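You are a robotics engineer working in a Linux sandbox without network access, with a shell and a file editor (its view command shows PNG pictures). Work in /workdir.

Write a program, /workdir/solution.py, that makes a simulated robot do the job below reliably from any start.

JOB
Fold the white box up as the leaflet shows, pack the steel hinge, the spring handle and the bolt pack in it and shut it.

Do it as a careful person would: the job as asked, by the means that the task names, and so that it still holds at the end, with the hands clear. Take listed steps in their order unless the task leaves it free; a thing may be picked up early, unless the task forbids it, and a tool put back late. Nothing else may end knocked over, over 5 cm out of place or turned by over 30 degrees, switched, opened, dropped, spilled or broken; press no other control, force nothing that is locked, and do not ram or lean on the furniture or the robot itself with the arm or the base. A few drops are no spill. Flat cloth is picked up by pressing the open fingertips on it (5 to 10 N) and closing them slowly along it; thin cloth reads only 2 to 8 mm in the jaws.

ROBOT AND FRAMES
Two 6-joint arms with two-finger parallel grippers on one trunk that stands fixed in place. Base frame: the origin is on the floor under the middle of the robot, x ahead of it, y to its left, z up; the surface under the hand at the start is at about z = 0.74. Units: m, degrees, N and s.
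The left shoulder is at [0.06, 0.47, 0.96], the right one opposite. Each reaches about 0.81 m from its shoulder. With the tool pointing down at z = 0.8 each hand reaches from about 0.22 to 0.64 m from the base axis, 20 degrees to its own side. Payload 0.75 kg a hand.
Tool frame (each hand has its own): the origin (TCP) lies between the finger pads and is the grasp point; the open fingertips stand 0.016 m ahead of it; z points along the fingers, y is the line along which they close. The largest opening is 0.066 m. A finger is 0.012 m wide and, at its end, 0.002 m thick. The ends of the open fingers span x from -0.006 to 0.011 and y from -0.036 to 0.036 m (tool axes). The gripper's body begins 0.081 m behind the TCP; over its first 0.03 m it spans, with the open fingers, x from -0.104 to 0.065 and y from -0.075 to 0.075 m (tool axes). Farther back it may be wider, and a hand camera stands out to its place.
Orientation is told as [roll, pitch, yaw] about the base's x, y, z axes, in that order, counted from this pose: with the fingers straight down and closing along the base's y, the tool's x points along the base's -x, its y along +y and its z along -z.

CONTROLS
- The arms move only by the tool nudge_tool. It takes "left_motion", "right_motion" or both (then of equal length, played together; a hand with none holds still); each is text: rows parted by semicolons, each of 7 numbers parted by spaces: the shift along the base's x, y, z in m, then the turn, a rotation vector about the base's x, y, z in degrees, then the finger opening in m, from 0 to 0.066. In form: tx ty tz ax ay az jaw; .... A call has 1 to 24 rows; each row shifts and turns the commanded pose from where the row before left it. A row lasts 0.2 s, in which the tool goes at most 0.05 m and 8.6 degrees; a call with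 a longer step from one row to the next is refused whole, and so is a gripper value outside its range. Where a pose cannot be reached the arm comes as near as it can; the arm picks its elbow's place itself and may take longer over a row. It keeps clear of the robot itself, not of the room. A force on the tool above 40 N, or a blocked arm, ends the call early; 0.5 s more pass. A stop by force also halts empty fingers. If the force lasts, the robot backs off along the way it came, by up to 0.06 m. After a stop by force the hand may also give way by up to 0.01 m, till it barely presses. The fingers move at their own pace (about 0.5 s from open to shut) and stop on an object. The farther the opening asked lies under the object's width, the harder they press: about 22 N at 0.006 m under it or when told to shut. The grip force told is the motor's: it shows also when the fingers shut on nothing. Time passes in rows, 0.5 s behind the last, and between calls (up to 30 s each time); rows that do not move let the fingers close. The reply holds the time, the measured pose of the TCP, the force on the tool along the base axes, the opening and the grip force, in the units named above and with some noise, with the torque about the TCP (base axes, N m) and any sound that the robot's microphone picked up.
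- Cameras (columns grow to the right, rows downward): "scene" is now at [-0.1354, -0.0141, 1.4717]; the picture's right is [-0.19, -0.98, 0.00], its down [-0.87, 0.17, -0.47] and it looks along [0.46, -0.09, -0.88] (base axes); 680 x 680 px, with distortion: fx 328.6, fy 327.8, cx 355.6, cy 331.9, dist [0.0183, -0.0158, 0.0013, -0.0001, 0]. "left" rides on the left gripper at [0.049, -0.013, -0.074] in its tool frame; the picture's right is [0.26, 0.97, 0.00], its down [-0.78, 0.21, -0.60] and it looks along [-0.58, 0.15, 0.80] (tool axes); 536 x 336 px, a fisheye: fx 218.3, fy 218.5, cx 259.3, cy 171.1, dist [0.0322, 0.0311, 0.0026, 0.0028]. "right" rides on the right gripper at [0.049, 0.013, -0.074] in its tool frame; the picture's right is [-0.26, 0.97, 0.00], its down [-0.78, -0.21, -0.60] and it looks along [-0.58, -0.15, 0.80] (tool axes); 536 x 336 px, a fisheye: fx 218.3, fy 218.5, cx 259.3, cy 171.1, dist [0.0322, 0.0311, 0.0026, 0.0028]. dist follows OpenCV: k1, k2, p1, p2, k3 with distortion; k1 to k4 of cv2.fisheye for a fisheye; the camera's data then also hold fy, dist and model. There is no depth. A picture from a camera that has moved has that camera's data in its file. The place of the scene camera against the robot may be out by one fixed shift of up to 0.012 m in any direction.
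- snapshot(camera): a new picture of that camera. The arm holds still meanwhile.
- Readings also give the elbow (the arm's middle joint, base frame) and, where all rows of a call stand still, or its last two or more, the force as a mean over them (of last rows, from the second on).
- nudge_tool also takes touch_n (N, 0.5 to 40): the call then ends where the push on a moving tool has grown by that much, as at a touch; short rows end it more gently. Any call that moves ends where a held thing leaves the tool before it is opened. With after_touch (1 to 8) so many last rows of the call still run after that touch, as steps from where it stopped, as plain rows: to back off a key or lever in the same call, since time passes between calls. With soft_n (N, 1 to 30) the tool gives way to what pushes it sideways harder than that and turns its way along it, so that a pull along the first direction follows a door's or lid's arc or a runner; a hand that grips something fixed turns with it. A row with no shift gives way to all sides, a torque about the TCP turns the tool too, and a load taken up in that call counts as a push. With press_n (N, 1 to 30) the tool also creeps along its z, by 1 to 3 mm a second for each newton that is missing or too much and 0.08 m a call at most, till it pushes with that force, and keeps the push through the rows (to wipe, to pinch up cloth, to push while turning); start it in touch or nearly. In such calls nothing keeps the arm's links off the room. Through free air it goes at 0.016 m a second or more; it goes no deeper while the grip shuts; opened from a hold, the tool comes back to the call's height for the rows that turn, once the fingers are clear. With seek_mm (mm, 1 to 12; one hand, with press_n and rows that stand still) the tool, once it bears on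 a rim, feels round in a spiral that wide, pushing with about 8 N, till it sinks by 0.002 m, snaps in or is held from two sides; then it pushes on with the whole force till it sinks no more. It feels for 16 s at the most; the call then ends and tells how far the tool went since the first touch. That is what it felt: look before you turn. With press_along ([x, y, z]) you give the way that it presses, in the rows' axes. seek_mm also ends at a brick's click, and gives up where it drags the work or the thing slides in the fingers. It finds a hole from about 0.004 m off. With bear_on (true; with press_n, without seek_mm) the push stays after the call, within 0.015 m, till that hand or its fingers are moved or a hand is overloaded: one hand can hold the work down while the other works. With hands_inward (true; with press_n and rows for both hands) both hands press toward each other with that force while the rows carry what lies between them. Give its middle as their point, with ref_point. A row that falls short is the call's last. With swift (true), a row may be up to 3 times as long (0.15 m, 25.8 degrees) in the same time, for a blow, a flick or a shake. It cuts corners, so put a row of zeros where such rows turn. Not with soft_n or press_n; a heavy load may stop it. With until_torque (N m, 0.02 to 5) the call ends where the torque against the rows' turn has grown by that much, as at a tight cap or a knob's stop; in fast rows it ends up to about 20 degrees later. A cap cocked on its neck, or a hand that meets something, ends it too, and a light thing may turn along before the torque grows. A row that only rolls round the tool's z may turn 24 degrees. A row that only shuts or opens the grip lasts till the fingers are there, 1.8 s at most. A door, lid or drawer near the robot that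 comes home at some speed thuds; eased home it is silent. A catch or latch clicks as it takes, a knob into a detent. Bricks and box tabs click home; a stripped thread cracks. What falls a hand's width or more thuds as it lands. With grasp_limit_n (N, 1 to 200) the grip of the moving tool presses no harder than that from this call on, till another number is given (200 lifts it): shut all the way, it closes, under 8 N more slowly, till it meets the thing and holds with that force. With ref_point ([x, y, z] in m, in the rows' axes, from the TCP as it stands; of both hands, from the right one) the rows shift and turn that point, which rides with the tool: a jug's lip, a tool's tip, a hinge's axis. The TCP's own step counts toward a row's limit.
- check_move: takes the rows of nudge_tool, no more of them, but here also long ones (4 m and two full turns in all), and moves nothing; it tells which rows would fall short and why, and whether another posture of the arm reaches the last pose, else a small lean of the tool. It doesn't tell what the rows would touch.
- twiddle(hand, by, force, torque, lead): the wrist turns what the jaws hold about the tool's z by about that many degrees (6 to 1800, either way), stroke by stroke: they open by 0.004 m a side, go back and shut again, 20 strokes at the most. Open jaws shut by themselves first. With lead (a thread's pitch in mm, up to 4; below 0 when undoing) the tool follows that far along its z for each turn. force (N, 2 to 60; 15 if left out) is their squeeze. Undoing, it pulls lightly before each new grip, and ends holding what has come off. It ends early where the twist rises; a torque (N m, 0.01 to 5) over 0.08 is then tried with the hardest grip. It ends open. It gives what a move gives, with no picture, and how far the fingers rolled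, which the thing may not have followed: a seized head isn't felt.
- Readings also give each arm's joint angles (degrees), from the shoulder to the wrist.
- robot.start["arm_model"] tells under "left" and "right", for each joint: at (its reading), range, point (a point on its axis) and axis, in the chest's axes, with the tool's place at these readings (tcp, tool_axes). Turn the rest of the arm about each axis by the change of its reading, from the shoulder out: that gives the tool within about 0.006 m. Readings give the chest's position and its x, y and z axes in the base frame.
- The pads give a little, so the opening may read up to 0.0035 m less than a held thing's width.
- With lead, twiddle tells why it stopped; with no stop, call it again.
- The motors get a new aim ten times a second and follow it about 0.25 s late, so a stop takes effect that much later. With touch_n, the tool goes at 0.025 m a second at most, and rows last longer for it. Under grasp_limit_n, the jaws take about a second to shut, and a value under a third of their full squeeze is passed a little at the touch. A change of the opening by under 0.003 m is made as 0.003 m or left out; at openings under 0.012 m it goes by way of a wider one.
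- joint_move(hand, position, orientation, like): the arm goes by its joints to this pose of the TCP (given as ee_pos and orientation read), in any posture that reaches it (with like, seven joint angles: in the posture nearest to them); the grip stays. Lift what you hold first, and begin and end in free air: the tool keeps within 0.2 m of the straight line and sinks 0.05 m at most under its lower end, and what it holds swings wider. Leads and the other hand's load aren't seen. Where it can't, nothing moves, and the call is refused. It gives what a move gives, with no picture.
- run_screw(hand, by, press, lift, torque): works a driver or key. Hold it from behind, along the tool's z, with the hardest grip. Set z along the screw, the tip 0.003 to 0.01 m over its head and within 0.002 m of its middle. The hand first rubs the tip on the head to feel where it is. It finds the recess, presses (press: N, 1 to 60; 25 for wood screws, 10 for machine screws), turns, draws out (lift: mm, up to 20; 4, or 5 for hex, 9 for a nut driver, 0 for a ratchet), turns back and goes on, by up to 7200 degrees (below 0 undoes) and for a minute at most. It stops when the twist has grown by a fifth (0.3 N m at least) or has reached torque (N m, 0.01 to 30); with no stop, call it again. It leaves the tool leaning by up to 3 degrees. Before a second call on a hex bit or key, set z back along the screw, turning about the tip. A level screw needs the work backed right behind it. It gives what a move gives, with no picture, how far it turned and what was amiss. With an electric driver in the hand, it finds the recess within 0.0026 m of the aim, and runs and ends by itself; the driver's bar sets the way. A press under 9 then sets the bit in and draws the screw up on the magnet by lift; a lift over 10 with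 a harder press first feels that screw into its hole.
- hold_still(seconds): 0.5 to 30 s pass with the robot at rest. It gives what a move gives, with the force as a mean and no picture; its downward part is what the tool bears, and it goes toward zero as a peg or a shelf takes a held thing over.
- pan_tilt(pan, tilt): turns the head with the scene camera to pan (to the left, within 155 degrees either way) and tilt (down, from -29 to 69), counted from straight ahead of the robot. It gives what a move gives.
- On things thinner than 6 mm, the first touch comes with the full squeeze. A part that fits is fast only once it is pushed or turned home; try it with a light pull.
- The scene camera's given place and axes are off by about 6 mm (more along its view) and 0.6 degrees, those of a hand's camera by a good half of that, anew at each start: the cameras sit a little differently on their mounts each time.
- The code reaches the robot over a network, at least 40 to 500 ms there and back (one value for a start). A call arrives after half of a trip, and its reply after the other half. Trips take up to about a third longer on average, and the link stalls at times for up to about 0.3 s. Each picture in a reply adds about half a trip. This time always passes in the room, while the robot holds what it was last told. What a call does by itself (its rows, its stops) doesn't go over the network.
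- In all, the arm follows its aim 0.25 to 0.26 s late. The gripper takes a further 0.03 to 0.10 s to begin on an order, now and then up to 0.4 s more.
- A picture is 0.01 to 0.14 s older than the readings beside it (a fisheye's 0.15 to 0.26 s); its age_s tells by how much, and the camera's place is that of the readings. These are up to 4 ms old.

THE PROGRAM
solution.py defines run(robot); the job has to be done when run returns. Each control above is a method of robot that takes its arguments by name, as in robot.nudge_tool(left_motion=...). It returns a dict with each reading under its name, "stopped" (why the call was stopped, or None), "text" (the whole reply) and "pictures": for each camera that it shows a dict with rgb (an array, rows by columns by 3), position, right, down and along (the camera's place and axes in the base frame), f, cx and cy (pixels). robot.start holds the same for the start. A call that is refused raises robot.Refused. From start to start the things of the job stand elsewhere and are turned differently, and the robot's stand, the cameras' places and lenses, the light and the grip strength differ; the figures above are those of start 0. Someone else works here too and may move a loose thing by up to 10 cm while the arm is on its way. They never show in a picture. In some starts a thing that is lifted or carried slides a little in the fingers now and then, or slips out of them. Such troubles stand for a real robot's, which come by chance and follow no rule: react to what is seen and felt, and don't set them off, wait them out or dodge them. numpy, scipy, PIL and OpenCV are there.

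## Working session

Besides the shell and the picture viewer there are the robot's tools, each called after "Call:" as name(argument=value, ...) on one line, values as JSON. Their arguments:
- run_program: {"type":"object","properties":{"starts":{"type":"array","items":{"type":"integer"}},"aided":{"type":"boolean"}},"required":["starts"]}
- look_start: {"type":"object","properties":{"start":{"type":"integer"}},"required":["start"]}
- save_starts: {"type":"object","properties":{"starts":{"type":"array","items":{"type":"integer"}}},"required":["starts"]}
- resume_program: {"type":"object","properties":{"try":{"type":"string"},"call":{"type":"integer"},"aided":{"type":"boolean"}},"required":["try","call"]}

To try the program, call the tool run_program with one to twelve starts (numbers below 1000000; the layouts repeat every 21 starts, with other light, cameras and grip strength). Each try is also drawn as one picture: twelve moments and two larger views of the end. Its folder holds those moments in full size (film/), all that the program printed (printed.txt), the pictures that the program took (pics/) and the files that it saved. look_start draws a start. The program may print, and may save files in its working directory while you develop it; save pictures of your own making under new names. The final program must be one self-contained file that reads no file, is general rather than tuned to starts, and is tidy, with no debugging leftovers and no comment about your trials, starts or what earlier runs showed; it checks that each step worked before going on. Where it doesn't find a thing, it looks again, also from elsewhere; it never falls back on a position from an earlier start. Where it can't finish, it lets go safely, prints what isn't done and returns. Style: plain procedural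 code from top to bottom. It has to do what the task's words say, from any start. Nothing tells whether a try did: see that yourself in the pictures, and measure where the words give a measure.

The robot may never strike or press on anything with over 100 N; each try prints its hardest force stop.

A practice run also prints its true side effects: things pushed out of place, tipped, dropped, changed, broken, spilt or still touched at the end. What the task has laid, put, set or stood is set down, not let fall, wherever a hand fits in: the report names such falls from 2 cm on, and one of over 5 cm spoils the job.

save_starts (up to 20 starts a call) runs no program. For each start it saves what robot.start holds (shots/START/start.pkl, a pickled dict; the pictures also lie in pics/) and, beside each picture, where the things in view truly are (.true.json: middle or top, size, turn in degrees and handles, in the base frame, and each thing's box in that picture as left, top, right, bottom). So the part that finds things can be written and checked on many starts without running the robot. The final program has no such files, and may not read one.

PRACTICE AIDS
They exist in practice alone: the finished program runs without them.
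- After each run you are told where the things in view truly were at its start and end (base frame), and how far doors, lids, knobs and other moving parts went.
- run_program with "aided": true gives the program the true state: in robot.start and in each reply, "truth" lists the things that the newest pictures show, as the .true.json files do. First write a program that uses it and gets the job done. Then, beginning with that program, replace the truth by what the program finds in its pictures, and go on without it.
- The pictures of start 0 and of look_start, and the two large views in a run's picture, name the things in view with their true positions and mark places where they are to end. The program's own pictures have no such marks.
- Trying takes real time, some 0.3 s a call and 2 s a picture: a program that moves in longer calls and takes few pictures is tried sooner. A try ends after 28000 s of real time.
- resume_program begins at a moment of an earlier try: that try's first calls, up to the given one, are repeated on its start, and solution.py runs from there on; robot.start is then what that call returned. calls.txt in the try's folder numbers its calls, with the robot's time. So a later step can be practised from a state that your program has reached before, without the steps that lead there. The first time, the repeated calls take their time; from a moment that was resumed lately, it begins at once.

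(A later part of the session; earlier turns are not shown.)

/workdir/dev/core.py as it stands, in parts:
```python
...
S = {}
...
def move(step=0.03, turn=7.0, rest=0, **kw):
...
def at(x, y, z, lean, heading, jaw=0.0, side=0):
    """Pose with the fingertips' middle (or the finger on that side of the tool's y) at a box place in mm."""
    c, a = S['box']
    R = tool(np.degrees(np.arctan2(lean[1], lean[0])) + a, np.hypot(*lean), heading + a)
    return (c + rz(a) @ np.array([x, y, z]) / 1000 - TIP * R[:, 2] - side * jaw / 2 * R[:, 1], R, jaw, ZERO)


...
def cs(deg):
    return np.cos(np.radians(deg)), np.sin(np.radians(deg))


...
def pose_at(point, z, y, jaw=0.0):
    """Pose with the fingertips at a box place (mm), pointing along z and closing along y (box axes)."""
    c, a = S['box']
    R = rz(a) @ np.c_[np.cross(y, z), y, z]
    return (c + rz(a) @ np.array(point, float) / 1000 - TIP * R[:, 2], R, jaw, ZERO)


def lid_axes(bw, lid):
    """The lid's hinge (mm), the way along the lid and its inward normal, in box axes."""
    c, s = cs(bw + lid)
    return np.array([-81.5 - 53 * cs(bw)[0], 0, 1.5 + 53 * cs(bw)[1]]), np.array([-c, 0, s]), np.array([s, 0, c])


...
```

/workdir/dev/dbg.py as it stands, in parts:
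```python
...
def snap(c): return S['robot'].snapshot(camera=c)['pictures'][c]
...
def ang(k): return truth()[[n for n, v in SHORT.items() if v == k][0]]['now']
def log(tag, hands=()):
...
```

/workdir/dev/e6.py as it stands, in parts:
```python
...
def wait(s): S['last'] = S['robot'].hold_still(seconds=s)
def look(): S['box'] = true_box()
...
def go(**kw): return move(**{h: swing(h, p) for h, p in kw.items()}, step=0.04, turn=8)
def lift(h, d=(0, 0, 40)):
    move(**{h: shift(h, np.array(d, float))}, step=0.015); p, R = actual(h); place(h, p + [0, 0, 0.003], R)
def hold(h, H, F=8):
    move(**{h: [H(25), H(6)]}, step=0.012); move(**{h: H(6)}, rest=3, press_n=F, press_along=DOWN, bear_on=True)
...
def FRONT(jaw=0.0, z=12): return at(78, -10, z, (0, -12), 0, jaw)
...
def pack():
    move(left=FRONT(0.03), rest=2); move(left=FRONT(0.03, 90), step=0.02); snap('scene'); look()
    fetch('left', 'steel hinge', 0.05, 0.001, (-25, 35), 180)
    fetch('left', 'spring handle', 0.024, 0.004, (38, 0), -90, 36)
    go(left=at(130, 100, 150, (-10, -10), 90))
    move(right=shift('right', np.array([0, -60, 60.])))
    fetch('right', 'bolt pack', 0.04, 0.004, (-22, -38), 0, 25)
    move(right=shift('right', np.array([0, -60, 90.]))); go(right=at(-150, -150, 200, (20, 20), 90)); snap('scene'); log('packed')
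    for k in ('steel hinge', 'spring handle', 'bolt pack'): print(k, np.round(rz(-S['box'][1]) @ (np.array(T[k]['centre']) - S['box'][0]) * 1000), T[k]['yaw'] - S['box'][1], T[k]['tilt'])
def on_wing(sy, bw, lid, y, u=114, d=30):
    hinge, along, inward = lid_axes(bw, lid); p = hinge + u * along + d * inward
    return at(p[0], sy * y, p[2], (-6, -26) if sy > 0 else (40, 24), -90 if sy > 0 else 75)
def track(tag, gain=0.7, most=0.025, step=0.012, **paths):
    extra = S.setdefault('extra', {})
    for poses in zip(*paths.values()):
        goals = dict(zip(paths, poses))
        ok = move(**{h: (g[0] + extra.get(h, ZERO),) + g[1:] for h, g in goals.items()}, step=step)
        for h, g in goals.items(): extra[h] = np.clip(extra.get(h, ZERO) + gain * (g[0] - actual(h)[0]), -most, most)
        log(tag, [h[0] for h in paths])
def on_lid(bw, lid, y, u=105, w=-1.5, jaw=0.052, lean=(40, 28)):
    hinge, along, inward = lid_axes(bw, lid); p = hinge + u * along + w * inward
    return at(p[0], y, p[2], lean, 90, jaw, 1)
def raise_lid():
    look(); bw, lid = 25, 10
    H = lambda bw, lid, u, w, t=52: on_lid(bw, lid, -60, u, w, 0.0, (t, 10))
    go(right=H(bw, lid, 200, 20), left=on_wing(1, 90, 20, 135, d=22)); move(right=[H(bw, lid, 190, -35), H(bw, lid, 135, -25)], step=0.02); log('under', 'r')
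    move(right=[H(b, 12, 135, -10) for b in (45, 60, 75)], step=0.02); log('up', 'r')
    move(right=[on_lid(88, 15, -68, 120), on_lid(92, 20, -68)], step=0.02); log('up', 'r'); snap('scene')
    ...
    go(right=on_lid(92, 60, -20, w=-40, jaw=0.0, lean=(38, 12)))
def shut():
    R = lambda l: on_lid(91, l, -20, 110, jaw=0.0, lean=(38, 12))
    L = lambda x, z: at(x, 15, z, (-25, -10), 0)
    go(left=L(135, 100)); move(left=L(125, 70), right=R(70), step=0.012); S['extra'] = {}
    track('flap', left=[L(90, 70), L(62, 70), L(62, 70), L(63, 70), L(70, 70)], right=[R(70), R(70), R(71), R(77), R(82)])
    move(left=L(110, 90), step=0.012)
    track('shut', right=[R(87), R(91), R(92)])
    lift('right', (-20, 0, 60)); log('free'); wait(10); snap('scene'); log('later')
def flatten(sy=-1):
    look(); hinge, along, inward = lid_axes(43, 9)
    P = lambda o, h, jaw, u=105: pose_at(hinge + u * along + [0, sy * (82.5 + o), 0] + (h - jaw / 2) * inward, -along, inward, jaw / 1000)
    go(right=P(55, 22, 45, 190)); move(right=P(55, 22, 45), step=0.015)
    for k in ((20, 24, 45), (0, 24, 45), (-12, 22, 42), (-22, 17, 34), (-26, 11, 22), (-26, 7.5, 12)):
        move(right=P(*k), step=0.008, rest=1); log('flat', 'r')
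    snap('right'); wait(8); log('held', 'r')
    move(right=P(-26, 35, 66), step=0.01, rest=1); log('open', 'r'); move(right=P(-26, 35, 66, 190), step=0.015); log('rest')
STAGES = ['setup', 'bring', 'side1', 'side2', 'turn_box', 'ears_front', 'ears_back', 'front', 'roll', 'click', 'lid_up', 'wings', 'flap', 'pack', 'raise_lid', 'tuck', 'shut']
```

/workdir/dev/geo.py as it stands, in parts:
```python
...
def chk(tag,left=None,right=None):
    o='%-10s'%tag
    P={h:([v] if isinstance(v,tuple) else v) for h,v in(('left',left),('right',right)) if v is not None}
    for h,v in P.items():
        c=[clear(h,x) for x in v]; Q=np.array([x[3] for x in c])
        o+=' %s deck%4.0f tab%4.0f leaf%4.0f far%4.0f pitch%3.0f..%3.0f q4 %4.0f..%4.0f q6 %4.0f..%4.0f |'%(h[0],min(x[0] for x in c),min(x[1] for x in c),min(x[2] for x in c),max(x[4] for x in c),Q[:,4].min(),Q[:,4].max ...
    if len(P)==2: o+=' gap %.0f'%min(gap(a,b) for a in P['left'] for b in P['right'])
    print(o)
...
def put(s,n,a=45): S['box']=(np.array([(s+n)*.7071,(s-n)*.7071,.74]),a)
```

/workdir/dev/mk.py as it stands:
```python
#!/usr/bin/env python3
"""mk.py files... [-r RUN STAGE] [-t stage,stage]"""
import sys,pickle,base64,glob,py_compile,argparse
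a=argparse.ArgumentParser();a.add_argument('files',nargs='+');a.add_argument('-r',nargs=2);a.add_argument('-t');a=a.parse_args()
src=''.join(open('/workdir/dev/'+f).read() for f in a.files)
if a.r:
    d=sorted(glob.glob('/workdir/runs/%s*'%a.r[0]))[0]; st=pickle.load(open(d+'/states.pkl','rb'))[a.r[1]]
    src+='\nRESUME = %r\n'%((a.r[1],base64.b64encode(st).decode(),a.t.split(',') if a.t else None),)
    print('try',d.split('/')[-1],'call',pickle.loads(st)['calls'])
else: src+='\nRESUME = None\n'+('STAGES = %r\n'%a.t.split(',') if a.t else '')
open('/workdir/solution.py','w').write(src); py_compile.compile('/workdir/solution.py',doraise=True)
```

```bash
cd /workdir/dev; python3 - <<'E'
s=open('e6.py').read()
i=s.index("def flatten"); j=s.index("STAGES = [")
s=s[:i]+"""def nut(sy, bw, lid, t, deep, jaw, cone=15, back=0, out=0, u=108):
    hinge, along, inward = lid_axes(bw, lid); side = np.array([0, sy, 0])
    corner = side * cs(t)[0] - inward * cs(t)[1]
    z = -(along * cs(cone)[0] + corner * cs(cone)[1])
    return pose_at(hinge + u * along + (82.5 + out) * side - deep * corner - back * z, z, -sy * (inward * cs(t)[0] + side * cs(t)[1]), jaw / 1000)
def anchor():
    move(left=FRONT(0.03), rest=2); move(left=FRONT(0.03, 90), step=0.02); look()
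    HL = lambda z: at(-35, 20, z, (-15, -12), 0)
    go(left=HL(90)); hold('left', HL, 12); log('hold', 'l')
def flatten(sy=-1):
    look(); N = lambda *k, **kw: nut(sy, 42, 9, *k, **kw)
    go(right=N(42, 16, 50, back=85, out=30)); move(right=N(42, 16, 50, out=30), step=0.015); log('near', 'r')
    for k, o in (((42, 16, 50), 10), ((42, 16, 48), -8), ((40, 17, 40), -10), ((32, 19, 30), -9), ((20, 21, 20), -7), ((8, 22, 11), -4)):
        move(right=N(*k, out=o), step=0.008, rest=1); log('flat', 'r')
    snap('right'); wait(8); log('held', 'r')
    move(right=N(30, 15, 66), step=0.01, rest=1); log('open', 'r'); move(right=N(30, 15, 66, back=85, out=10), step=0.015); log('rest')
"""+s[j:]
open('e6.py','w').write(s)
E
cat > g6.py <<'E'
from geo import *
exec(open('e6.py').read())
put(.28,.274,72)
for c in (0,15,25):
  for t in (42,8): chk('c%d t%d'%(c,t),at(-35,20,3,(-15,-12),0),[nut(-1,42,9,t,18,40,c),nut(-1,42,9,t,18,40,c,85,30)])
E
python3 g6.py; ./mk.py core.py dbg.py e6.py -r 036 flap -t anchor,flatten
```

```text
c0 t42     l deck 104 tab  64 leaf 344 far 509 pitch 37.. 37 q4    7..   7 q6   34..  34 | r deck 161 tab 163 leaf 135 far 355 pitch 31.. 45 q4   47..  60 q6   38..  46 | gap 142
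c0 t8      l deck 104 tab  64 leaf 344 far 509 pitch 37.. 37 q4    7..   7 q6   34..  34 | r deck 170 tab 154 leaf 141 far 346 pitch 30.. 44 q4   48..  62 q6    1..  10 | gap 135
c15 t42    l deck 104 tab  64 leaf 344 far 509 pitch 37.. 37 q4    7..   7 q6   34..  34 | r deck 169 tab 131 leaf  83 far 373 pitch 48.. 60 q4   60..  73 q6   20..  27 | gap 143
c15 t8     l deck 104 tab  64 leaf 344 far 509 pitch 37.. 37 q4    7..   7 q6   34..  34 | r deck 193 tab 148 leaf  94 far 402 pitch 50.. 64 q4   49..  59 q6   -0..   5 | gap 136
c25 t42    l deck 104 tab  64 leaf 344 far 509 pitch 37.. 37 q4    7..   7 q6   34..  34 | r deck 174 tab 108 leaf  53 far 393 pitch 59.. 71 q4   64..  76 q6   14..  20 | gap 143
c25 t8     l deck 104 tab  64 leaf 344 far 509 pitch 37.. 37 q4    7..   7 q6   34..  34 | r deck 204 tab 142 leaf  66 far 442 pitch 62.. 77 q4   49..  57 q6   -0..   4 | gap 136
try 036_start5 call 152
```

Call:
resume_program(try="036_start5", call=152, aided=true)

```text
start 5: the program ran to its end; ended at 392 s after 18 calls; force stops 0; side effects: kit box is still touched; picture: runs/044_start5/film.png
truly, at the start (base frame, m): white box middle [0.398, -0.147, 0.742], turned 136.0 degrees; steel hinge middle [0.549, 0.127, 0.749], turned -122.0 degrees; white box inside top [0.397, -0.148, 0.743], turned 136.0 degrees; spring handle middle [0.584, 0.012, 0.752], turned -151.0 degrees; bolt pack middle [0.63, -0.174, 0.75], turned -111.0 degrees; white box left back ear middle [0.404, -0.303, 0.741], turned to 0.0 degrees (shut 90.0, open 0.0); white box left side middle [0.479, -0.226, 0.742], turned to 0.0 degrees (shut 90.0, open 0.0); white box back wall middle [0.322, -0.225, 0.741], turned to 0.0 degrees (shut 90.0, open 0.0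); white box left lid wing middle [0.322, -0.372, 0.741], turned to 0.0 degrees (shut 90.0, open 0.0); leaflet middle [0.504, -0.495, 0.873], turned -136.0 degrees; white box lid middle [0.251, -0.298, 0.741], turned to 0.0 degrees (shut 90.0, open 0.0); white box right front ear middle [0.392, 0.009, 0.742], turned to -0.0 degrees (shut 90.0, open 0.0); white box right side middle [0.317, -0.068, 0.742], turned to -0.0 degrees (shut 90.0, open 0.0); white box left front ear middle [0.554, -0.149, 0.742], turned to -0.0 degrees (shut 90.0, open 0.0); white box right back ear middle [0.242, -0.145, 0.741], turned to 0.0 degrees (shut 90.0, open 0.0); white box front wall middle [0.474, -0.07, 0.742], turned to -0.0 degrees (shut 90.0, open 0.0)
truly, at the end (base frame, m): white box middle [0.398, -0.006, 0.741], turned 157.0 degrees; steel hinge middle [0.586, 0.185, 0.749], turned -130.0 degrees; white box inside top [0.398, -0.007, 0.743], turned 157.0 degrees; spring handle middle [0.619, 0.07, 0.752], turned 129.0 degrees; bolt pack middle [0.63, -0.174, 0.75], turned -111.0 degrees; white box right back ear middle [0.314, -0.057, 0.768], turned to 86.5 degrees (shut 90.0, open 0.0); white box right side middle [0.319, 0.028, 0.768], turned to 89.1 degrees (shut 90.0, open 0.0); white box back wall middle [0.356, -0.105, 0.744], turned to 4.6 degrees (shut 90.0, open 0.0); white box left back ear middle [0.42, -0.103, 0.769], turned to 85.1 degrees (shut 90.0, open 0.0); white box inner wall middle [0.428, 0.063, 0.77], turned to 99.1 degrees (shut 90.0, open 0.0); white box left side middle [0.478, -0.04, 0.768], turned to 88.7 degrees (shut 90.0, open 0.0); white box front wall middle [0.431, 0.07, 0.768], turned to 89.6 degrees (shut 90.0, open 0.0); white box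 wall top middle [0.429, 0.066, 0.795], turned to 80.0 degrees (shut 90.0, open 0.0); white box left lid wing middle [0.404, -0.222, 0.799], turned to 65.1 degrees (shut 90.0, open 0.0); white box lid flap middle [0.284, -0.273, 0.824], turned to -9.4 degrees (shut 90.0, open 0.0); white box lid middle [0.319, -0.192, 0.781], turned to 23.2 degrees (shut 90.0, open 0.0)
truly, parts that move: white box left back ear turns from 90 (shut) to 0 (open) degrees: 0 at the start, 0 to 85.4 on the way, 85.1 at the end; white box left side turns from 90 (shut) to 0 (open) degrees: 0 at the start, 0 to 88.8 on the way, 88.7 at the end; white box back wall turns from 90 (shut) to 0 (open) degrees: 0 at the start, 0 to 42.5 on the way, 4.6 at the end; white box left lid wing turns from 90 (shut) to 0 (open) degrees: 0 at the start, 0 to 81.1 on the way, 65.1 at the end; white box lid turns from 90 (shut) to 0 (open) degrees: 0 at the start, 0 to 59 on the way, 23.2 at the end; white box right front ear turns from 90 (shut) to 0 (open) degrees: -0 at the start, -0 to -0 on the way, -0 at the end; white box right side turns from 90 (shut) to 0 (open) degrees: -0 at the start, -0 to 89.2 on the way, 89.1 at the end; white box left front ear turns from 90 (shut) to 0 (open) degrees: -0 at the start, -0 to 89.6 on the way, 89.6 at the end
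158 hold    s279 n279 a72 |RS89 LS89 RB87 LB85 FW90 WT80 IW99 BW42 LID8 LW60 RW60 FL-11 | l -38,20,4 e -6,-3,-2 F 6,8,15 j0
160 near    s279 n281 a72 |RS89 LS89 RB87 LB85 FW90 WT80 IW99 LID59 LW62 RW60 FL-11 | r -189,-114,133 e -10,-14,5 F -9,3,12 j50
161 flat    s278 n282 a71 |RS89 LS89 RB87 LB85 FW90 WT80 IW99 LID58 LW81 RW60 FL-11 | r -190,-107,134 e -14,-25,7 F -2,-11,4 j49
162 flat    s277 n284 a67 |RS89 LS89 RB86 LB85 FW90 WT80 IW99 BW5 LID23 LW66 RW60 FL-9 | r -170,-76,134 e 0,-2,6 F 1,-2,1 j47
163 flat    s277 n284 a67 |RS89 LS89 RB86 LB85 FW90 WT80 IW99 BW5 LID23 LW65 RW60 FL-9 | r -174,-73,130 e -3,-1,2 F -0,-1,-1 j40
164 flat    s277 n284 a67 |RS89 LS89 RB86 LB85 FW90 WT80 IW99 BW5 LID23 LW65 RW60 FL-9 | r -172,-71,131 e -1,-2,4 F -3,3,2 j30
165 flat    s278 n285 a67 |RS89 LS89 RB86 LB85 FW90 WT80 IW99 BW5 LID23 LW65 RW60 FL-9 | r -176,-67,124 e -2,0,-1 F -3,3,1 j20
166 flat    s278 n285 a67 |RS89 LS89 RB86 LB85 FW90 WT80 IW99 BW5 LID23 LW65 RW60 FL-9 | r -179,-69,121 e -2,-1,-2 F -4,4,0 j11
168 held    s277 n286 a67 |RS89 LS89 RB86 LB85 FW90 WT80 IW99 BW5 LID23 LW65 RW60 FL-9 | r -178,-69,121 e -1,-1,-2 F -2,2,1 j11
169 open    s277 n286 a67 |RS89 LS89 LF90 RB86 LB85 FW90 WT80 IW99 BW5 LID23 LW65 RW60 FL-9 | r -174,-79,123 e -2,1,-3 F -0,-1,2 j66
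170 rest    s277 n286 a67 |RS89 LS89 LF90 RB86 LB85 FW90 WT80 IW99 BW5 LID23 LW65 RW60 FL-9
```

```bash
cd /workdir/dev; python3 - <<'E'
s=open('e6.py').read()
i=s.index("    go(right=N(42, 16, 50, back"); j=s.index("    snap('right'); wait(8); log('held'")
s=s[:i]+"""    go(right=N(20, 16, 56, back=85, out=65)); move(right=N(20, 16, 56, out=60), step=0.015); log('near', 'r')
    for k, o in (((22, 14, 56), 15), ((35, 15, 50), -8), ((40, 16, 40), -10), ((32, 19, 30), -9), ((20, 21, 20), -7), ((8, 22, 11), -4)):
        move(right=N(*k, out=o), step=0.008, rest=1); log('flat', 'r')
"""+s[j:]
open('e6.py','w').write(s)
E
./mk.py core.py dbg.py e6.py -r 044 flatten -t flatten
```

```text
try 044_start5 call 158
```

Call:
resume_program(try="044_start5", call=158, aided=true)

```text
start 5: the program ran to its end; ended at 392 s after 13 calls; force stops 0; side effects: kit box is still touched; picture: runs/045_start5/film.png
truly, at the start (base frame, m): white box middle [0.398, -0.147, 0.742], turned 136.0 degrees; steel hinge middle [0.549, 0.127, 0.749], turned -122.0 degrees; white box inside top [0.397, -0.148, 0.743], turned 136.0 degrees; spring handle middle [0.584, 0.012, 0.752], turned -151.0 degrees; bolt pack middle [0.63, -0.174, 0.75], turned -111.0 degrees; white box left back ear middle [0.404, -0.303, 0.741], turned to 0.0 degrees (shut 90.0, open 0.0); white box left side middle [0.479, -0.226, 0.742], turned to 0.0 degrees (shut 90.0, open 0.0); white box back wall middle [0.322, -0.225, 0.741], turned to 0.0 degrees (shut 90.0, open 0.0); white box left lid wing middle [0.322, -0.372, 0.741], turned to 0.0 degrees (shut 90.0, open 0.0); leaflet middle [0.504, -0.495, 0.873], turned -136.0 degrees; white box lid middle [0.251, -0.298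, 0.741], turned to 0.0 degrees (shut 90.0, open 0.0); white box right front ear middle [0.392, 0.009, 0.742], turned to -0.0 degrees (shut 90.0, open 0.0); white box right side middle [0.317, -0.068, 0.742], turned to -0.0 degrees (shut 90.0, open 0.0); white box left front ear middle [0.554, -0.149, 0.742], turned to -0.0 degrees (shut 90.0, open 0.0); white box right back ear middle [0.242, -0.145, 0.741], turned to 0.0 degrees (shut 90.0, open 0.0); white box front wall middle [0.474, -0.07, 0.742], turned to -0.0 degrees (shut 90.0, open 0.0)
truly, at the end (base frame, m): white box middle [0.397, -0.004, 0.741], turned 162.0 degrees; steel hinge middle [0.586, 0.185, 0.749], turned -130.0 degrees; white box inside top [0.397, -0.006, 0.743], turned 162.0 degrees; spring handle middle [0.619, 0.07, 0.752], turned 129.0 degrees; bolt pack middle [0.63, -0.174, 0.75], turned -111.0 degrees; white box right back ear middle [0.317, -0.061, 0.768], turned to 86.6 degrees (shut 90.0, open 0.0); white box right side middle [0.315, 0.024, 0.768], turned to 89.1 degrees (shut 90.0, open 0.0); white box back wall middle [0.365, -0.1, 0.759], turned to 42.2 degrees (shut 90.0, open 0.0); white box left back ear middle [0.427, -0.099, 0.769], turned to 85.4 degrees (shut 90.0, open 0.0); white box lid flap middle [0.325, -0.22, 0.915], turned to -9.9 degrees (shut 90.0, open 0.0); white box inner wall middle [0.421, 0.067, 0.77], turned to 99.1 degrees (shut 90.0, open 0.0); white box left side middle [0.48, -0.032, 0.768], turned to 88.7 degrees (shut 90.0, open 0.0); white box front wall middle [0.423, 0.074, 0.768], turned to 89.6 degrees (shut 90.0, open 0.0); white box wall top middle [0.422, 0.071, 0.795], turned to 80.0 degrees (shut 90.0, open 0.0); white box left lid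 wing middle [0.435, -0.178, 0.852], turned to 64.3 degrees (shut 90.0, open 0.0); white box left front ear middle [0.477, 0.052, 0.769], turned to 89.6 degrees (shut 90.0, open 0.0)
truly, parts that move: white box left back ear turns from 90 (shut) to 0 (open) degrees: 0 at the start, 0 to 86.6 on the way, 85.4 at the end; white box left side turns from 90 (shut) to 0 (open) degrees: 0 at the start, 0 to 88.8 on the way, 88.7 at the end; white box back wall turns from 90 (shut) to 0 (open) degrees: 0 at the start, 0 to 54 on the way, 42.2 at the end; white box left lid wing turns from 90 (shut) to 0 (open) degrees: 0 at the start, 0 to 64.3 on the way, 64.3 at the end; white box lid turns from 90 (shut) to 0 (open) degrees: 0 at the start, 0 to 13.4 on the way, 11.4 at the end; white box right front ear turns from 90 (shut) to 0 (open) degrees: -0 at the start, -0 to -0 on the way, -0 at the end; white box right side turns from 90 (shut) to 0 (open) degrees: -0 at the start, -0 to 89.2 on the way, 89.1 at the end; white box left front ear turns from 90 (shut) to 0 (open) degrees: -0 at the start, -0 to 89.6 on the way, 89.6 at the end
161 near    s279 n281 a72 |RS89 LS89 RB87 LB85 FW90 WT80 IW99 BW42 LID8 LW60 RW60 FL-11 | r -187,-124,121 e -3,2,-3 F -0,-0,2 j56
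162 flat    s279 n281 a72 |RS89 LS89 RB87 LB86 FW90 WT80 IW99 BW50 LID11 LW64 RW60 FL-11 | r -187,-84,123 e -3,-1,-1 F 3,-5,-3 j56
163 flat    s279 n281 a72 |RS89 LS89 RB87 LB86 FW90 WT80 IW99 BW52 LID13 LW64 RW60 FL-11 | r -183,-61,126 e -2,-0,-0 F 3,-5,-2 j50
164 flat    s279 n281 a72 |RS89 LS89 RB87 LB86 FW90 WT80 IW99 BW51 LID13 LW64 RW60 FL-11 | r -182,-59,127 e -2,-0,-0 F 2,-5,-3 j40
165 flat    s279 n281 a72 |RS89 LS89 RB87 LB86 FW90 WT80 IW99 BW52 LID13 LW64 RW60 FL-10 | r -183,-60,129 e -3,-4,2 F 1,-3,-3 j30
166 flat    s279 n283 a71 |RS89 LS89 RB87 LB86 FW90 WT80 IW99 BW52 LID13 LW64 RW60 FL-10 | r -181,-56,128 e -1,-0,2 F -3,3,0 j20
167 flat    s279 n283 a71 |RS89 LS89 RB87 LB86 FW90 WT80 IW99 BW50 LID13 LW64 RW60 FL-10 | r -186,-56,121 e -2,1,-2 F -2,3,1 j11
169 held    s278 n284 a71 |RS89 LS89 RB87 LB86 FW90 WT80 IW99 BW50 LID13 LW64 RW60 FL-10 | r -184,-57,121 e -1,0,-2 F -1,2,0 j11
170 open    s278 n284 a71 |RS89 LS89 RB87 LB87 FW90 WT80 IW99 BW54 LID13 LW64 RW60 FL-10 | r -181,-68,122 e -3,1,-4 F 0,-2,2 j66
171 rest    s278 n284 a72 |RS89 LS89 RB87 LB85 FW90 WT80 IW99 BW42 LID11 LW64 RW60 FL-10
```

```bash
cd /workdir/dev; python3 - <<'E'
s=open('e6.py').read()
i=s.index("def flatten"); j=s.index("STAGES = [")
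s=s[:i]+"""def flatten(sy=-1):
    look(); hinge, along, inward = lid_axes(42, 8)
    P = lambda o, h, jaw, u=105: pose_at(hinge + u * along + [0, sy * (82.5 + o), 0] + (h - jaw / 2) * inward, -along, inward, jaw / 1000)
    go(right=P(55, 22, 42, 190)); move(right=P(55, 22, 42), step=0.015); S['extra'] = {}
    track('flat', step=0.008, right=[P(*k) for k in ((20, 24, 42), (3, 24, 42), (-8, 24, 40), (-16, 23, 36), (-20, 18, 30), (-22, 12, 20), (-22, 7.5, 12))])
    snap('right'); wait(8); log('held', 'r')
    move(right=P(-10, 40, 66), step=0.01, rest=1); log('open', 'r'); move(right=[P(25, 40, 66), P(25, 40, 66, 190)], step=0.015); log('rest')
"""+s[j:]
open('e6.py','w').write(s)
E
./mk.py core.py dbg.py e6.py -r 044 flatten -t flatten
```

```text
try 044_start5 call 158
```

Call:
resume_program(try="044_start5", call=158, aided=true)

```text
start 5: the program ran to its end; ended at 392 s after 14 calls; force stops 0; side effects: kit box is still touched; picture: runs/046_start5/film.png
truly, at the start (base frame, m): white box middle [0.398, -0.147, 0.742], turned 136.0 degrees; steel hinge middle [0.549, 0.127, 0.749], turned -122.0 degrees; white box inside top [0.397, -0.148, 0.743], turned 136.0 degrees; spring handle middle [0.584, 0.012, 0.752], turned -151.0 degrees; bolt pack middle [0.63, -0.174, 0.75], turned -111.0 degrees; white box left back ear middle [0.404, -0.303, 0.741], turned to 0.0 degrees (shut 90.0, open 0.0); white box left side middle [0.479, -0.226, 0.742], turned to 0.0 degrees (shut 90.0, open 0.0); white box back wall middle [0.322, -0.225, 0.741], turned to 0.0 degrees (shut 90.0, open 0.0); white box left lid wing middle [0.322, -0.372, 0.741], turned to 0.0 degrees (shut 90.0, open 0.0); leaflet middle [0.504, -0.495,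 0.873], turned -136.0 degrees; white box lid middle [0.251, -0.298, 0.741], turned to 0.0 degrees (shut 90.0, open 0.0); white box right front ear middle [0.392, 0.009, 0.742], turned to -0.0 degrees (shut 90.0, open 0.0); white box right side middle [0.317, -0.068, 0.742], turned to -0.0 degrees (shut 90.0, open 0.0); white box left front ear middle [0.554, -0.149, 0.742], turned to -0.0 degrees (shut 90.0, open 0.0); white box right back ear middle [0.242, -0.145, 0.741], turned to 0.0 degrees (shut 90.0, open 0.0); white box front wall middle [0.474, -0.07, 0.742], turned to -0.0 degrees (shut 90.0, open 0.0)
truly, at the end (base frame, m): white box middle [0.4, -0.01, 0.741], turned 151.0 degrees; steel hinge middle [0.586, 0.185, 0.749], turned -130.0 degrees; white box inside top [0.399, -0.011, 0.743], turned 151.0 degrees; spring handle middle [0.619, 0.07, 0.752], turned 129.0 degrees; bolt pack middle [0.63, -0.174, 0.75], turned -111.0 degrees; white box right back ear middle [0.311, -0.051, 0.768], turned to 86.5 degrees (shut 90.0, open 0.0); white box right side middle [0.324, 0.033, 0.768], turned to 89.1 degrees (shut 90.0, open 0.0); white box back wall middle [0.35, -0.099, 0.758], turned to 38.9 degrees (shut 90.0, open 0.0); white box left back ear middle [0.411, -0.108, 0.769], turned to 85.0 degrees (shut 90.0, open 0.0); white box inner wall middle [0.436, 0.056, 0.77], turned to 99.1 degrees (shut 90.0, open 0.0); white box left side middle [0.476, -0.052, 0.768], turned to 88.7 degrees (shut 90.0, open 0.0); white box wall top middle [0.438, 0.059, 0.795], turned to 80.0 degrees (shut 90.0, open 0.0); white box left lid wing middle [0.396, -0.189, 0.849], turned to 86.2 degrees (shut 90.0, open 0.0); white box left front ear middle [0.489, 0.031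, 0.769], turned to 89.6 degrees (shut 90.0, open 0.0); white box lid flap middle [0.284, -0.218, 0.905], turned to -10.8 degrees (shut 90.0, open 0.0); white box lid middle [0.316, -0.16, 0.833], turned to 10.8 degrees (shut 90.0, open 0.0)
truly, parts that move: white box left back ear turns from 90 (shut) to 0 (open) degrees: 0 at the start, 0 to 85.4 on the way, 85 at the end; white box left side turns from 90 (shut) to 0 (open) degrees: 0 at the start, 0 to 88.8 on the way, 88.7 at the end; white box back wall turns from 90 (shut) to 0 (open) degrees: 0 at the start, 0 to 42 on the way, 38.9 at the end; white box left lid wing turns from 90 (shut) to 0 (open) degrees: 0 at the start, 0 to 145.7 on the way, 86.2 at the end; white box lid turns from 90 (shut) to 0 (open) degrees: 0 at the start, 0 to 18.2 on the way, 10.8 at the end; white box right front ear turns from 90 (shut) to 0 (open) degrees: -0 at the start, -0 to -0 on the way, -0 at the end; white box right side turns from 90 (shut) to 0 (open) degrees: -0 at the start, -0 to 89.2 on the way, 89.1 at the end; white box left front ear turns from 90 (shut) to 0 (open) degrees: -0 at the start, -0 to 89.6 on the way, 89.6 at the end
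162 flat    s279 n281 a72 |RS89 LS89 RB87 LB85 WT80 IW99 BW41 LID8 LW80 RW60 FL-11 | r -188,-104,120 e -4,-3,0 F 3,-6,-3 j42
163 flat    s279 n281 a72 |RS89 LS89 RB87 LB85 WT80 IW99 BW40 LID10 LW101 RW60 FL-11 | r -187,-92,121 e -5,-10,2 F 2,-7,-1 j42
164 flat    s276 n284 a70 |RS89 LS89 RB86 LB85 WT80 IW99 BW39 LID12 LW117 RW60 FL-11 | r -181,-82,122 e -7,-11,3 F 2,-7,-0 j39
165 flat    s276 n285 a68 |RS89 LS89 RB86 LB85 WT80 IW99 BW38 LID13 LW117 RW60 FL-11 | r -177,-82,122 e -9,-17,5 F -1,-9,2 j36
166 flat    s276 n286 a67 |RS89 LS89 RB86 LB85 WT80 IW99 BW36 LID14 LW118 RW60 FL-10 | r -177,-82,122 e -11,-22,6 F -2,-10,3 j31
167 flat    s276 n286 a67 |RS89 LS89 RB86 LB85 WT80 IW99 BW38 LID14 LW128 RW60 FL-16 | r -178,-80,121 e -13,-28,8 F -6,-11,5 j21
168 flat    s276 n286 a66 |RS89 LS89 RB86 LB85 WT80 IW99 BW38 LID16 LW144 RW60 FL-20 | r -177,-83,120 e -15,-33,9 F -12,-11,12 j14
170 held    s278 n285 a65 |RS89 LS89 LF90 RB86 LB85 WT80 IW99 BW36 LID18 LW146 RW60 FL-21 | r -177,-84,118 e -14,-30,7 F -9,-7,8 j13
171 open    s276 n289 a61 |RS89 LS89 LF90 RB86 LB85 WT80 IW99 BW39 LID11 LW86 RW60 FL-11 | r -161,-97,119 e -1,0,-2 F -3,3,-1 j66
172 rest    s276 n290 a61 |RS89 LS89 LF90 RB86 LB85 WT80 IW99 BW39 LID11 LW86 RW60 FL-11
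```

```bash
cd /workdir/dev; python3 - <<'E'
s=open('e6.py').read()
i=s.index("def nut"); j=s.index("def anchor")
s=s[:i]+"""def nut(sy, bw, lid, o, h, t, jaw, u=105):
    hinge, along, inward = lid_axes(bw, lid); side = np.array([0, sy, 0])
    across = inward * cs(t)[0] + side * cs(t)[1]
    return pose_at(hinge + u * along + (82.5 + o) * side + h * inward - jaw / 2 * across, -along, -sy * across, jaw / 1000)
"""+s[j:]
i=s.index("def flatten"); j=s.index("STAGES = [")
s=s[:i]+"""def flatten(sy=-1):
    look(); P = lambda *k: nut(sy, 42, 8, *k)
    go(right=P(55, 22, 0, 42, 190)); move(right=P(55, 22, 0, 42), step=0.015)
    for k in ((15, 24, 0, 42), (-5, 24, 0, 42), (-14, 25, 15, 42), (-14, 26, 30, 38), (-16, 23, 28, 31), (-20, 17, 20, 22), (-22, 11, 12, 13), (-22, 8, 8, 8)):
        move(right=P(*k), step=0.008, rest=1); log('flat', 'r')
    snap('right'); wait(8); log('held', 'r')
    move(right=P(0, 40, 0, 66), step=0.01, rest=1); log('open', 'r'); move(right=[P(25, 40, 0, 66), P(25, 40, 0, 66, 190)], step=0.015); log('rest')
"""+s[j:]
open('e6.py','w').write(s)
E
./mk.py core.py dbg.py e6.py -r 044 flatten -t flatten
```

```text
try 044_start5 call 158
```

Call:
resume_program(try="044_start5", call=158, aided=true)

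```text
start 5: the program ran to its end; ended at 396 s after 15 calls; force stops 0; side effects: kit box is still touched; picture: runs/047_start5/film.png
truly, at the start (base frame, m): white box middle [0.398, -0.147, 0.742], turned 136.0 degrees; steel hinge middle [0.549, 0.127, 0.749], turned -122.0 degrees; white box inside top [0.397, -0.148, 0.743], turned 136.0 degrees; spring handle middle [0.584, 0.012, 0.752], turned -151.0 degrees; bolt pack middle [0.63, -0.174, 0.75], turned -111.0 degrees; white box left back ear middle [0.404, -0.303, 0.741], turned to 0.0 degrees (shut 90.0, open 0.0); white box left side middle [0.479, -0.226, 0.742], turned to 0.0 degrees (shut 90.0, open 0.0); white box back wall middle [0.322, -0.225, 0.741], turned to 0.0 degrees (shut 90.0, open 0.0); white box left lid wing middle [0.322, -0.372, 0.741], turned to 0.0 degrees (shut 90.0, open 0.0); leaflet middle [0.504, -0.495, 0.873], turned -136.0 degrees; white box lid middle [0.251, -0.298, 0.741], turned to 0.0 degrees (shut 90.0, open 0.0); white box right front ear middle [0.392, 0.009, 0.742], turned to -0.0 degrees (shut 90.0, open 0.0); white box right side middle [0.317, -0.068, 0.742], turned to -0.0 degrees (shut 90.0, open 0.0); white box left front ear middle [0.554, -0.149, 0.742], turned to -0.0 degrees (shut 90.0, open 0.0); white box right back ear middle [0.242, -0.145, 0.741], turned to 0.0 degrees (shut 90.0, open 0.0); white box front wall middle [0.474, -0.07, 0.742], turned to -0.0 degrees (shut 90.0, open 0.0)
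truly, at the end (base frame, m): white box middle [0.398, -0.007, 0.741], turned 158.0 degrees; steel hinge middle [0.586, 0.185, 0.749], turned -130.0 degrees; white box inside top [0.397, -0.009, 0.743], turned 158.0 degrees; spring handle middle [0.619, 0.07, 0.752], turned 129.0 degrees; bolt pack middle [0.63, -0.174, 0.75], turned -111.0 degrees; white box right back ear middle [0.314, -0.06, 0.768], turned to 86.5 degrees (shut 90.0, open 0.0); white box right side middle [0.317, 0.025, 0.768], turned to 89.1 degrees (shut 90.0, open 0.0); white box back wall middle [0.36, -0.101, 0.759], turned to 42.3 degrees (shut 90.0, open 0.0); white box left back ear middle [0.421, -0.103, 0.769], turned to 85.4 degrees (shut 90.0, open 0.0); white box inner wall middle [0.426, 0.062, 0.77], turned to 99.1 degrees (shut 90.0, open 0.0); white box left side middle [0.478, -0.04, 0.768], turned to 88.7 degrees (shut 90.0, open 0.0); white box wall top middle [0.427, 0.066, 0.795], turned to 80.0 degrees (shut 90.0, open 0.0); white box lid flap middle [0.309, -0.225, 0.909], turned to -9.9 degrees (shut 90.0, open 0.0); white box left lid wing middle [0.414, -0.182, 0.852], turned to 92.7 degrees (shut 90.0, open 0.0); white box left front ear middle [0.481, 0.044, 0.769], turned to 89.6 degrees (shut 90.0, open 0.0); white box lid middle [0.334, -0.165, 0.836], turned to 8.0 degrees (shut 90.0, open 0.0)
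truly, parts that move: white box left back ear turns from 90 (shut) to 0 (open) degrees: 0 at the start, 0 to 85.7 on the way, 85.4 at the end; white box left side turns from 90 (shut) to 0 (open) degrees: 0 at the start, 0 to 88.8 on the way, 88.7 at the end; white box back wall turns from 90 (shut) to 0 (open) degrees: 0 at the start, 0 to 46 on the way, 42.3 at the end; white box left lid wing turns from 90 (shut) to 0 (open) degrees: 0 at the start, 0 to 163.7 on the way, 92.7 at the end; white box lid turns from 90 (shut) to 0 (open) degrees: 0 at the start, 0 to 14.6 on the way, 8 at the end; white box right front ear turns from 90 (shut) to 0 (open) degrees: -0 at the start, -0 to -0 on the way, -0 at the end; white box right side turns from 90 (shut) to 0 (open) degrees: -0 at the start, -0 to 89.2 on the way, 89.1 at the end; white box left front ear turns from 90 (shut) to 0 (open) degrees: -0 at the start, -0 to 89.6 on the way, 89.6 at the end
162 flat    s279 n281 a72 |RS89 LS89 RB87 LB85 WT80 IW99 BW41 LID8 LW84 RW60 FL-11 | r -189,-101,120 e -4,-5,1 F 3,-6,-3 j42
163 flat    s277 n283 a70 |RS89 LS89 RB87 LB85 WT80 IW99 BW40 LID10 LW103 RW60 FL-11 | r -186,-92,122 e -6,-10,2 F 1,-7,-1 j42
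164 flat    s276 n284 a69 |RS89 LS89 RB87 LB85 WT80 IW99 BW41 LID12 LW108 RW60 FL-11 | r -183,-81,123 e -7,-11,3 F 2,-7,-2 j42
165 flat    s275 n285 a68 |RS89 LS89 RB87 LB85 WT80 IW99 BW41 LID13 LW97 RW60 FL-8 | r -180,-81,125 e -9,-12,2 F -2,-5,-0 j38
166 flat    s275 n285 a68 |RS89 LS89 RB87 LB85 WT80 IW99 BW39 LID15 LW105 RW60 FL-6 | r -179,-80,126 e -8,-11,2 F -3,-3,1 j29
167 flat    s276 n286 a68 |RS89 LS89 RB87 LB85 WT80 IW99 BW41 LID14 LW121 RW60 FL-12 | r -179,-78,126 e -6,-11,4 F -1,-5,-0 j24
   !! 168 ['stopped in row 3 (right hand): the held thing left the tool; the commanded pose is now the measured one']
168 flat    s276 n286 a68 |RS89 LS89 RB87 LB85 WT80 IW99 BW43 LID10 LW146 RW60 FL-14 | r -179,-77,125 e 0,0,0 F -2,-1,2 j12
   !! 169 ['stopped in row 2 (right hand): the held thing left the tool; the commanded pose is now the measured one']
169 flat    s276 n286 a68 |RS89 LS89 RB86 LB86 WT80 IW99 BW46 LID9 LW164 RW60 FL-13 | r -177,-77,127 e 0,0,0 F -1,0,1 j7
171 held    s276 n286 a68 |RS89 LS89 LF90 RB86 LB86 WT80 IW99 BW46 LID8 LW155 RW60 FL-10 | r -179,-80,127 e -1,-2,-0 F -1,-2,1 j8
172 open    s276 n286 a68 |RS89 LS89 LF90 RB86 LB85 WT80 IW99 BW42 LID8 LW93 RW60 FL-10 | r -169,-93,127 e 2,-2,5 F -3,3,1 j66
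173 rest    s276 n286 a68 |RS89 LS89 LF90 RB86 LB85 WT80 IW99 BW42 LID8 LW93 RW60 FL-10
```

```bash
cd /workdir/dev; python3 - <<'E'
s=open('e6.py').read()
s=s.replace("""    move(left=FRONT(0.03), rest=2); move(left=FRONT(0.03, 90), step=0.02); snap('scene'); look()
    fetch""","""    lift('left', (0, 0, 90)); snap('scene'); look()
    fetch""")
i=s.index("def raise_lid"); j=s.index("def shut")
s=s[:i]+"""def PUSH(bw, lid, u=115, w=-1.5, t=45): return on_lid(bw, lid, -25, u, w, 0.0, (t, 12))
def raise_lid():
    look(); bw, lid = 25, 10
    go(right=PUSH(bw, lid, 225, 30, 52), left=on_wing(1, 90, 20, 135, d=22)); move(right=[PUSH(bw, lid, 205, -35, 52), PUSH(bw, lid, 135, -25, 52)], step=0.02); log('under', 'r')
    move(right=[PUSH(b, 12, 135, -10, 52) for b in (45, 60, 75)], step=0.02); log('up', 'r')
    move(right=[PUSH(88, 15, 125), PUSH(92, 22)], step=0.02); log('up', 'r'); snap('scene')
def tuck():
    look(); S['extra'] = {}
    L = lambda lid, y: on_wing(1, 90, lid, y, u=105, d=22)
    move(left=L(22, 105), step=0.015)
    track('tuck', most=0.015, left=[L(22, 82), L(23, 80), L(32, 80), L(42, 80), L(52, 82), L(62, 86)], right=[PUSH(91, l) for l in (22, 23, 32, 42, 52, 62)])
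    move(left=L(62, 120), step=0.012); log('free'); snap('scene')
    if ang('LID') < 52: raise Exception('not in')
"""+s[j:]
s=s.replace("R = lambda l: on_lid(91, l, -20, 110, jaw=0.0, lean=(38, 12))","R = lambda l: PUSH(91, l, t=45 - (l - 62) / 3)")
s=s.replace("go(left=L(135, 100)); move(left=L(125, 70), right=R(70), step=0.012); S['extra'] = {}","go(left=L(135, 100)); move(left=L(125, 72), step=0.012); S['extra'].pop('left')")
s=s.replace("track('flap', left=[L(90, 70), L(62, 70), L(62, 70), L(63, 70), L(70, 70)], right=[R(70), R(70), R(71), R(77), R(82)])","track('flap', most=0.015, left=[L(100, 72), L(80, 72), L(64, 70), L(62, 69), L(63, 68), L(72, 68)], right=[R(68), R(70), R(70), R(73), R(78), R(82)])")
open('e6.py','w').write(s)
E
./mk.py core.py dbg.py e6.py -r 047 end -t flap,pack,raise_lid,tuck,shut
```

```text
try 047_start5 call 173
```

Call:
resume_program(try="047_start5", call=173, aided=true)

```text
start 5: the program ran to its end; ended at 509 s after 60 calls; force stops 0; side effects: kit box lid is still touched; picture: runs/048_start5/film.png
truly, at the start (base frame, m): white box middle [0.398, -0.147, 0.742], turned 136.0 degrees; steel hinge middle [0.549, 0.127, 0.749], turned -122.0 degrees; white box inside top [0.397, -0.148, 0.743], turned 136.0 degrees; spring handle middle [0.584, 0.012, 0.752], turned -151.0 degrees; bolt pack middle [0.63, -0.174, 0.75], turned -111.0 degrees; white box left back ear middle [0.404, -0.303, 0.741], turned to 0.0 degrees (shut 90.0, open 0.0); white box left side middle [0.479, -0.226, 0.742], turned to 0.0 degrees (shut 90.0, open 0.0); white box back wall middle [0.322, -0.225, 0.741], turned to 0.0 degrees (shut 90.0, open 0.0); white box left lid wing middle [0.322, -0.372, 0.741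], turned to 0.0 degrees (shut 90.0, open 0.0); leaflet middle [0.504, -0.495, 0.873], turned -136.0 degrees; white box lid middle [0.251, -0.298, 0.741], turned to 0.0 degrees (shut 90.0, open 0.0); white box right front ear middle [0.392, 0.009, 0.742], turned to -0.0 degrees (shut 90.0, open 0.0); white box right side middle [0.317, -0.068, 0.742], turned to -0.0 degrees (shut 90.0, open 0.0); white box left front ear middle [0.554, -0.149, 0.742], turned to -0.0 degrees (shut 90.0, open 0.0); white box right back ear middle [0.242, -0.145, 0.741], turned to 0.0 degrees (shut 90.0, open 0.0); white box front wall middle [0.474, -0.07, 0.742], turned to -0.0 degrees (shut 90.0, open 0.0)
truly, at the end (base frame, m): white box middle [0.43, 0.037, 0.741], turned 163.0 degrees; steel hinge middle [0.386, 0.018, 0.752], turned 71.0 degrees; white box lid middle [0.421, 0.008, 0.852], turned to 40.3 degrees (shut 90.0, open 0.0); white box right lid wing middle [0.341, 0.05, 0.842], turned to 72.1 degrees (shut 90.0, open 0.0); white box left lid wing middle [0.503, 0.001, 0.842], turned to 92.5 degrees (shut 90.0, open 0.0); white box lid flap middle [0.442, 0.077, 0.91], turned to 50.1 degrees (shut 90.0, open 0.0); white box right side middle [0.346, 0.063, 0.768], turned to 88.4 degrees (shut 90.0, open 0.0); white box back wall middle [0.406, -0.04, 0.768], turned to 90.7 degrees (shut 90.0, open 0.0); white box right back ear middle [0.352, -0.018, 0.769], turned to 94.9 degrees (shut 90.0, open 0.0); white box left side middle [0.513, 0.012, 0.768], turned to 88.7 degrees (shut 90.0, open 0.0); white box wall top middle [0.453, 0.112, 0.795], turned to 80.1 degrees (shut 90.0, open 0.0); white box inner wall middle [0.452, 0.109, 0.77], turned to 99.0 degrees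 (shut 90.0, open 0.0)
truly, parts that move: white box left back ear turns from 90 (shut) to 0 (open) degrees: 0 at the start, 0 to 93.8 on the way, 93.8 at the end; white box left side turns from 90 (shut) to 0 (open) degrees: 0 at the start, 0 to 88.8 on the way, 88.7 at the end; white box back wall turns from 90 (shut) to 0 (open) degrees: 0 at the start, 0 to 90.7 on the way, 90.7 at the end; white box left lid wing turns from 90 (shut) to 0 (open) degrees: 0 at the start, 0 to 163.7 on the way, 92.5 at the end; white box lid turns from 90 (shut) to 0 (open) degrees: 0 at the start, 0 to 40.3 on the way, 40.3 at the end; white box right front ear turns from 90 (shut) to 0 (open) degrees: -0 at the start, -0 to -0 on the way, -0 at the end; white box right side turns from 90 (shut) to 0 (open) degrees: -0 at the start, -0 to 91.1 on the way, 88.4 at the end; white box left front ear turns from 90 (shut) to 0 (open) degrees: -0 at the start, -0 to -0 on the way, -0 at the end
 l 145,-191,6 e 1,-3,2 F 2,9,3 j23
200 lifted  s278 n279 a70 |RS89 LS89 RB86 LB85 WT80 IW99 BW24 LID10 LW93 RW60 FL50 | l 146,-187,91 e 2,-0,-9 F -1,-2,-6 j23
202 down    s278 n281 a70 |RS91 LS89 RB86 LB85 WT80 IW99 BW24 LID10 LW93 RW60 FL50 | l 32,-5,12 e -4,-2,5 F 3,6,5 j23
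209 grip    s282 n279 a70 |RS91 LS89 RB86 LB85 WT80 IW99 BW24 LID10 LW92 RW60 FL50 | r -83,-281,3 e 2,-2,-1 F 2,-2,4 j39
211 lifted  s282 n279 a70 |RS91 LS89 RB86 LB85 WT80 IW99 BW24 LID10 LW92 RW60 FL50 | r -84,-280,97 e 2,-1,-3 F 6,-7,-4 j39
213 down    s282 n279 a70 |RS91 LS89 RB86 LB85 WT80 IW99 BW24 LID10 LW92 RW60 FL50 | r -28,-40,7 e -0,-1,0 F -5,3,4 j39
218 packed  s282 n282 a71 |RS91 LS89 RB86 LB83 WT80 IW99 BW24 LID10 LW92 RW60 FL50
steel hinge [-21.  34.  12.] 2.0 0
spring handle [35.  2. 15.] 90.0 0
bolt pack [-26. -40.  13.] -179.0 0
221 under   s282 n282 a71 |RS91 LS89 RB86 LB83 WT80 IW99 BW24 LID10 LW92 RW60 FL50 | r -254,-29,85 e 1,-4,4 F -2,2,3 j0
222 up      s282 n282 a71 |RS91 LS89 RB89 LB88 WT80 IW99 BW68 LID18 LW92 RW60 FL50 | r -111,-28,188 e 1,-3,1 F -4,2,1 j0
223 up      s282 n282 a71 |RS91 LS89 RB90 LB90 WT80 IW99 BW90 LID24 LW92 RW60 FL50 | r -33,-29,163 e 1,-4,3 F -5,2,1 j0
226 tuck    s288 n290 a71 |RS91 LS89 RB90 LB90 WT80 IW99 BW90 LID22 LW92 RW76 FL50 | l -29,93,147 e -5,2,3 F 5,7,0 j0 | r -38,-18,161 e 2,-3,-0 F 6,-4,-3 j0
227 tuck    s288 n290 a71 |RS91 LS89 RB90 LB90 WT80 IW99 BW90 LID23 LW92 RW80 FL50 | l -28,92,144 e -9,3,4 F -1,2,3 j0 | r -38,-18,161 e 1,-4,1 F 6,-4,-2 j0
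228 tuck    s293 n291 a69 |RS91 LS89 RB90 LB90 WT80 IW99 BW90 LID29 LW92 RW83 FL50 | l -14,91,131 e -5,1,2 F -6,-4,-2 j0 | r -25,-15,153 e 1,-6,2 F -6,3,2 j0
229 tuck    s293 n291 a69 |RS91 LS89 RB90 LB90 WT80 IW99 BW90 LID39 LW92 RW80 FL50 | l -2,92,118 e -4,0,3 F -6,-6,-2 j0 | r -8,-14,140 e 1,-8,2 F -7,2,3 j0
230 tuck    s309 n286 a71 |RS91 LS89 RB90 LB90 WT80 IW99 BW90 LID40 LW92 RW79 FL50 | l -5,94,102 e -1,-2,3 F -0,-1,2 j0 | r -8,-14,138 e 4,-11,14 F -9,0,13 j0
231 tuck    s330 n277 a73 |RS89 LS89 RB93 LB91 WT80 IW99 BW91 LID40 LW92 RW74 FL50 | l -18,100,84 e -1,-4,3 F -1,-1,2 j0 | r -20,-13,122 e 6,-15,24 F -12,3,18 j0
232 free    s330 n278 a73 |RS88 LS89 RB95 LB94 WT80 IW99 BW91 LID40 LW92 RW72 FL50
Traceback (most recent call last):
  File "solution.py", line 278, in run
    globals()[name]()
    ~~~~~~~~~~~~~~~^^
  File "solution.py", line 469, in tuck
    if ang('LID') < 52: raise Exception('not in')
                        ^^^^^^^^^^^^^^^^^^^^^^^^^
Exception: not in
```

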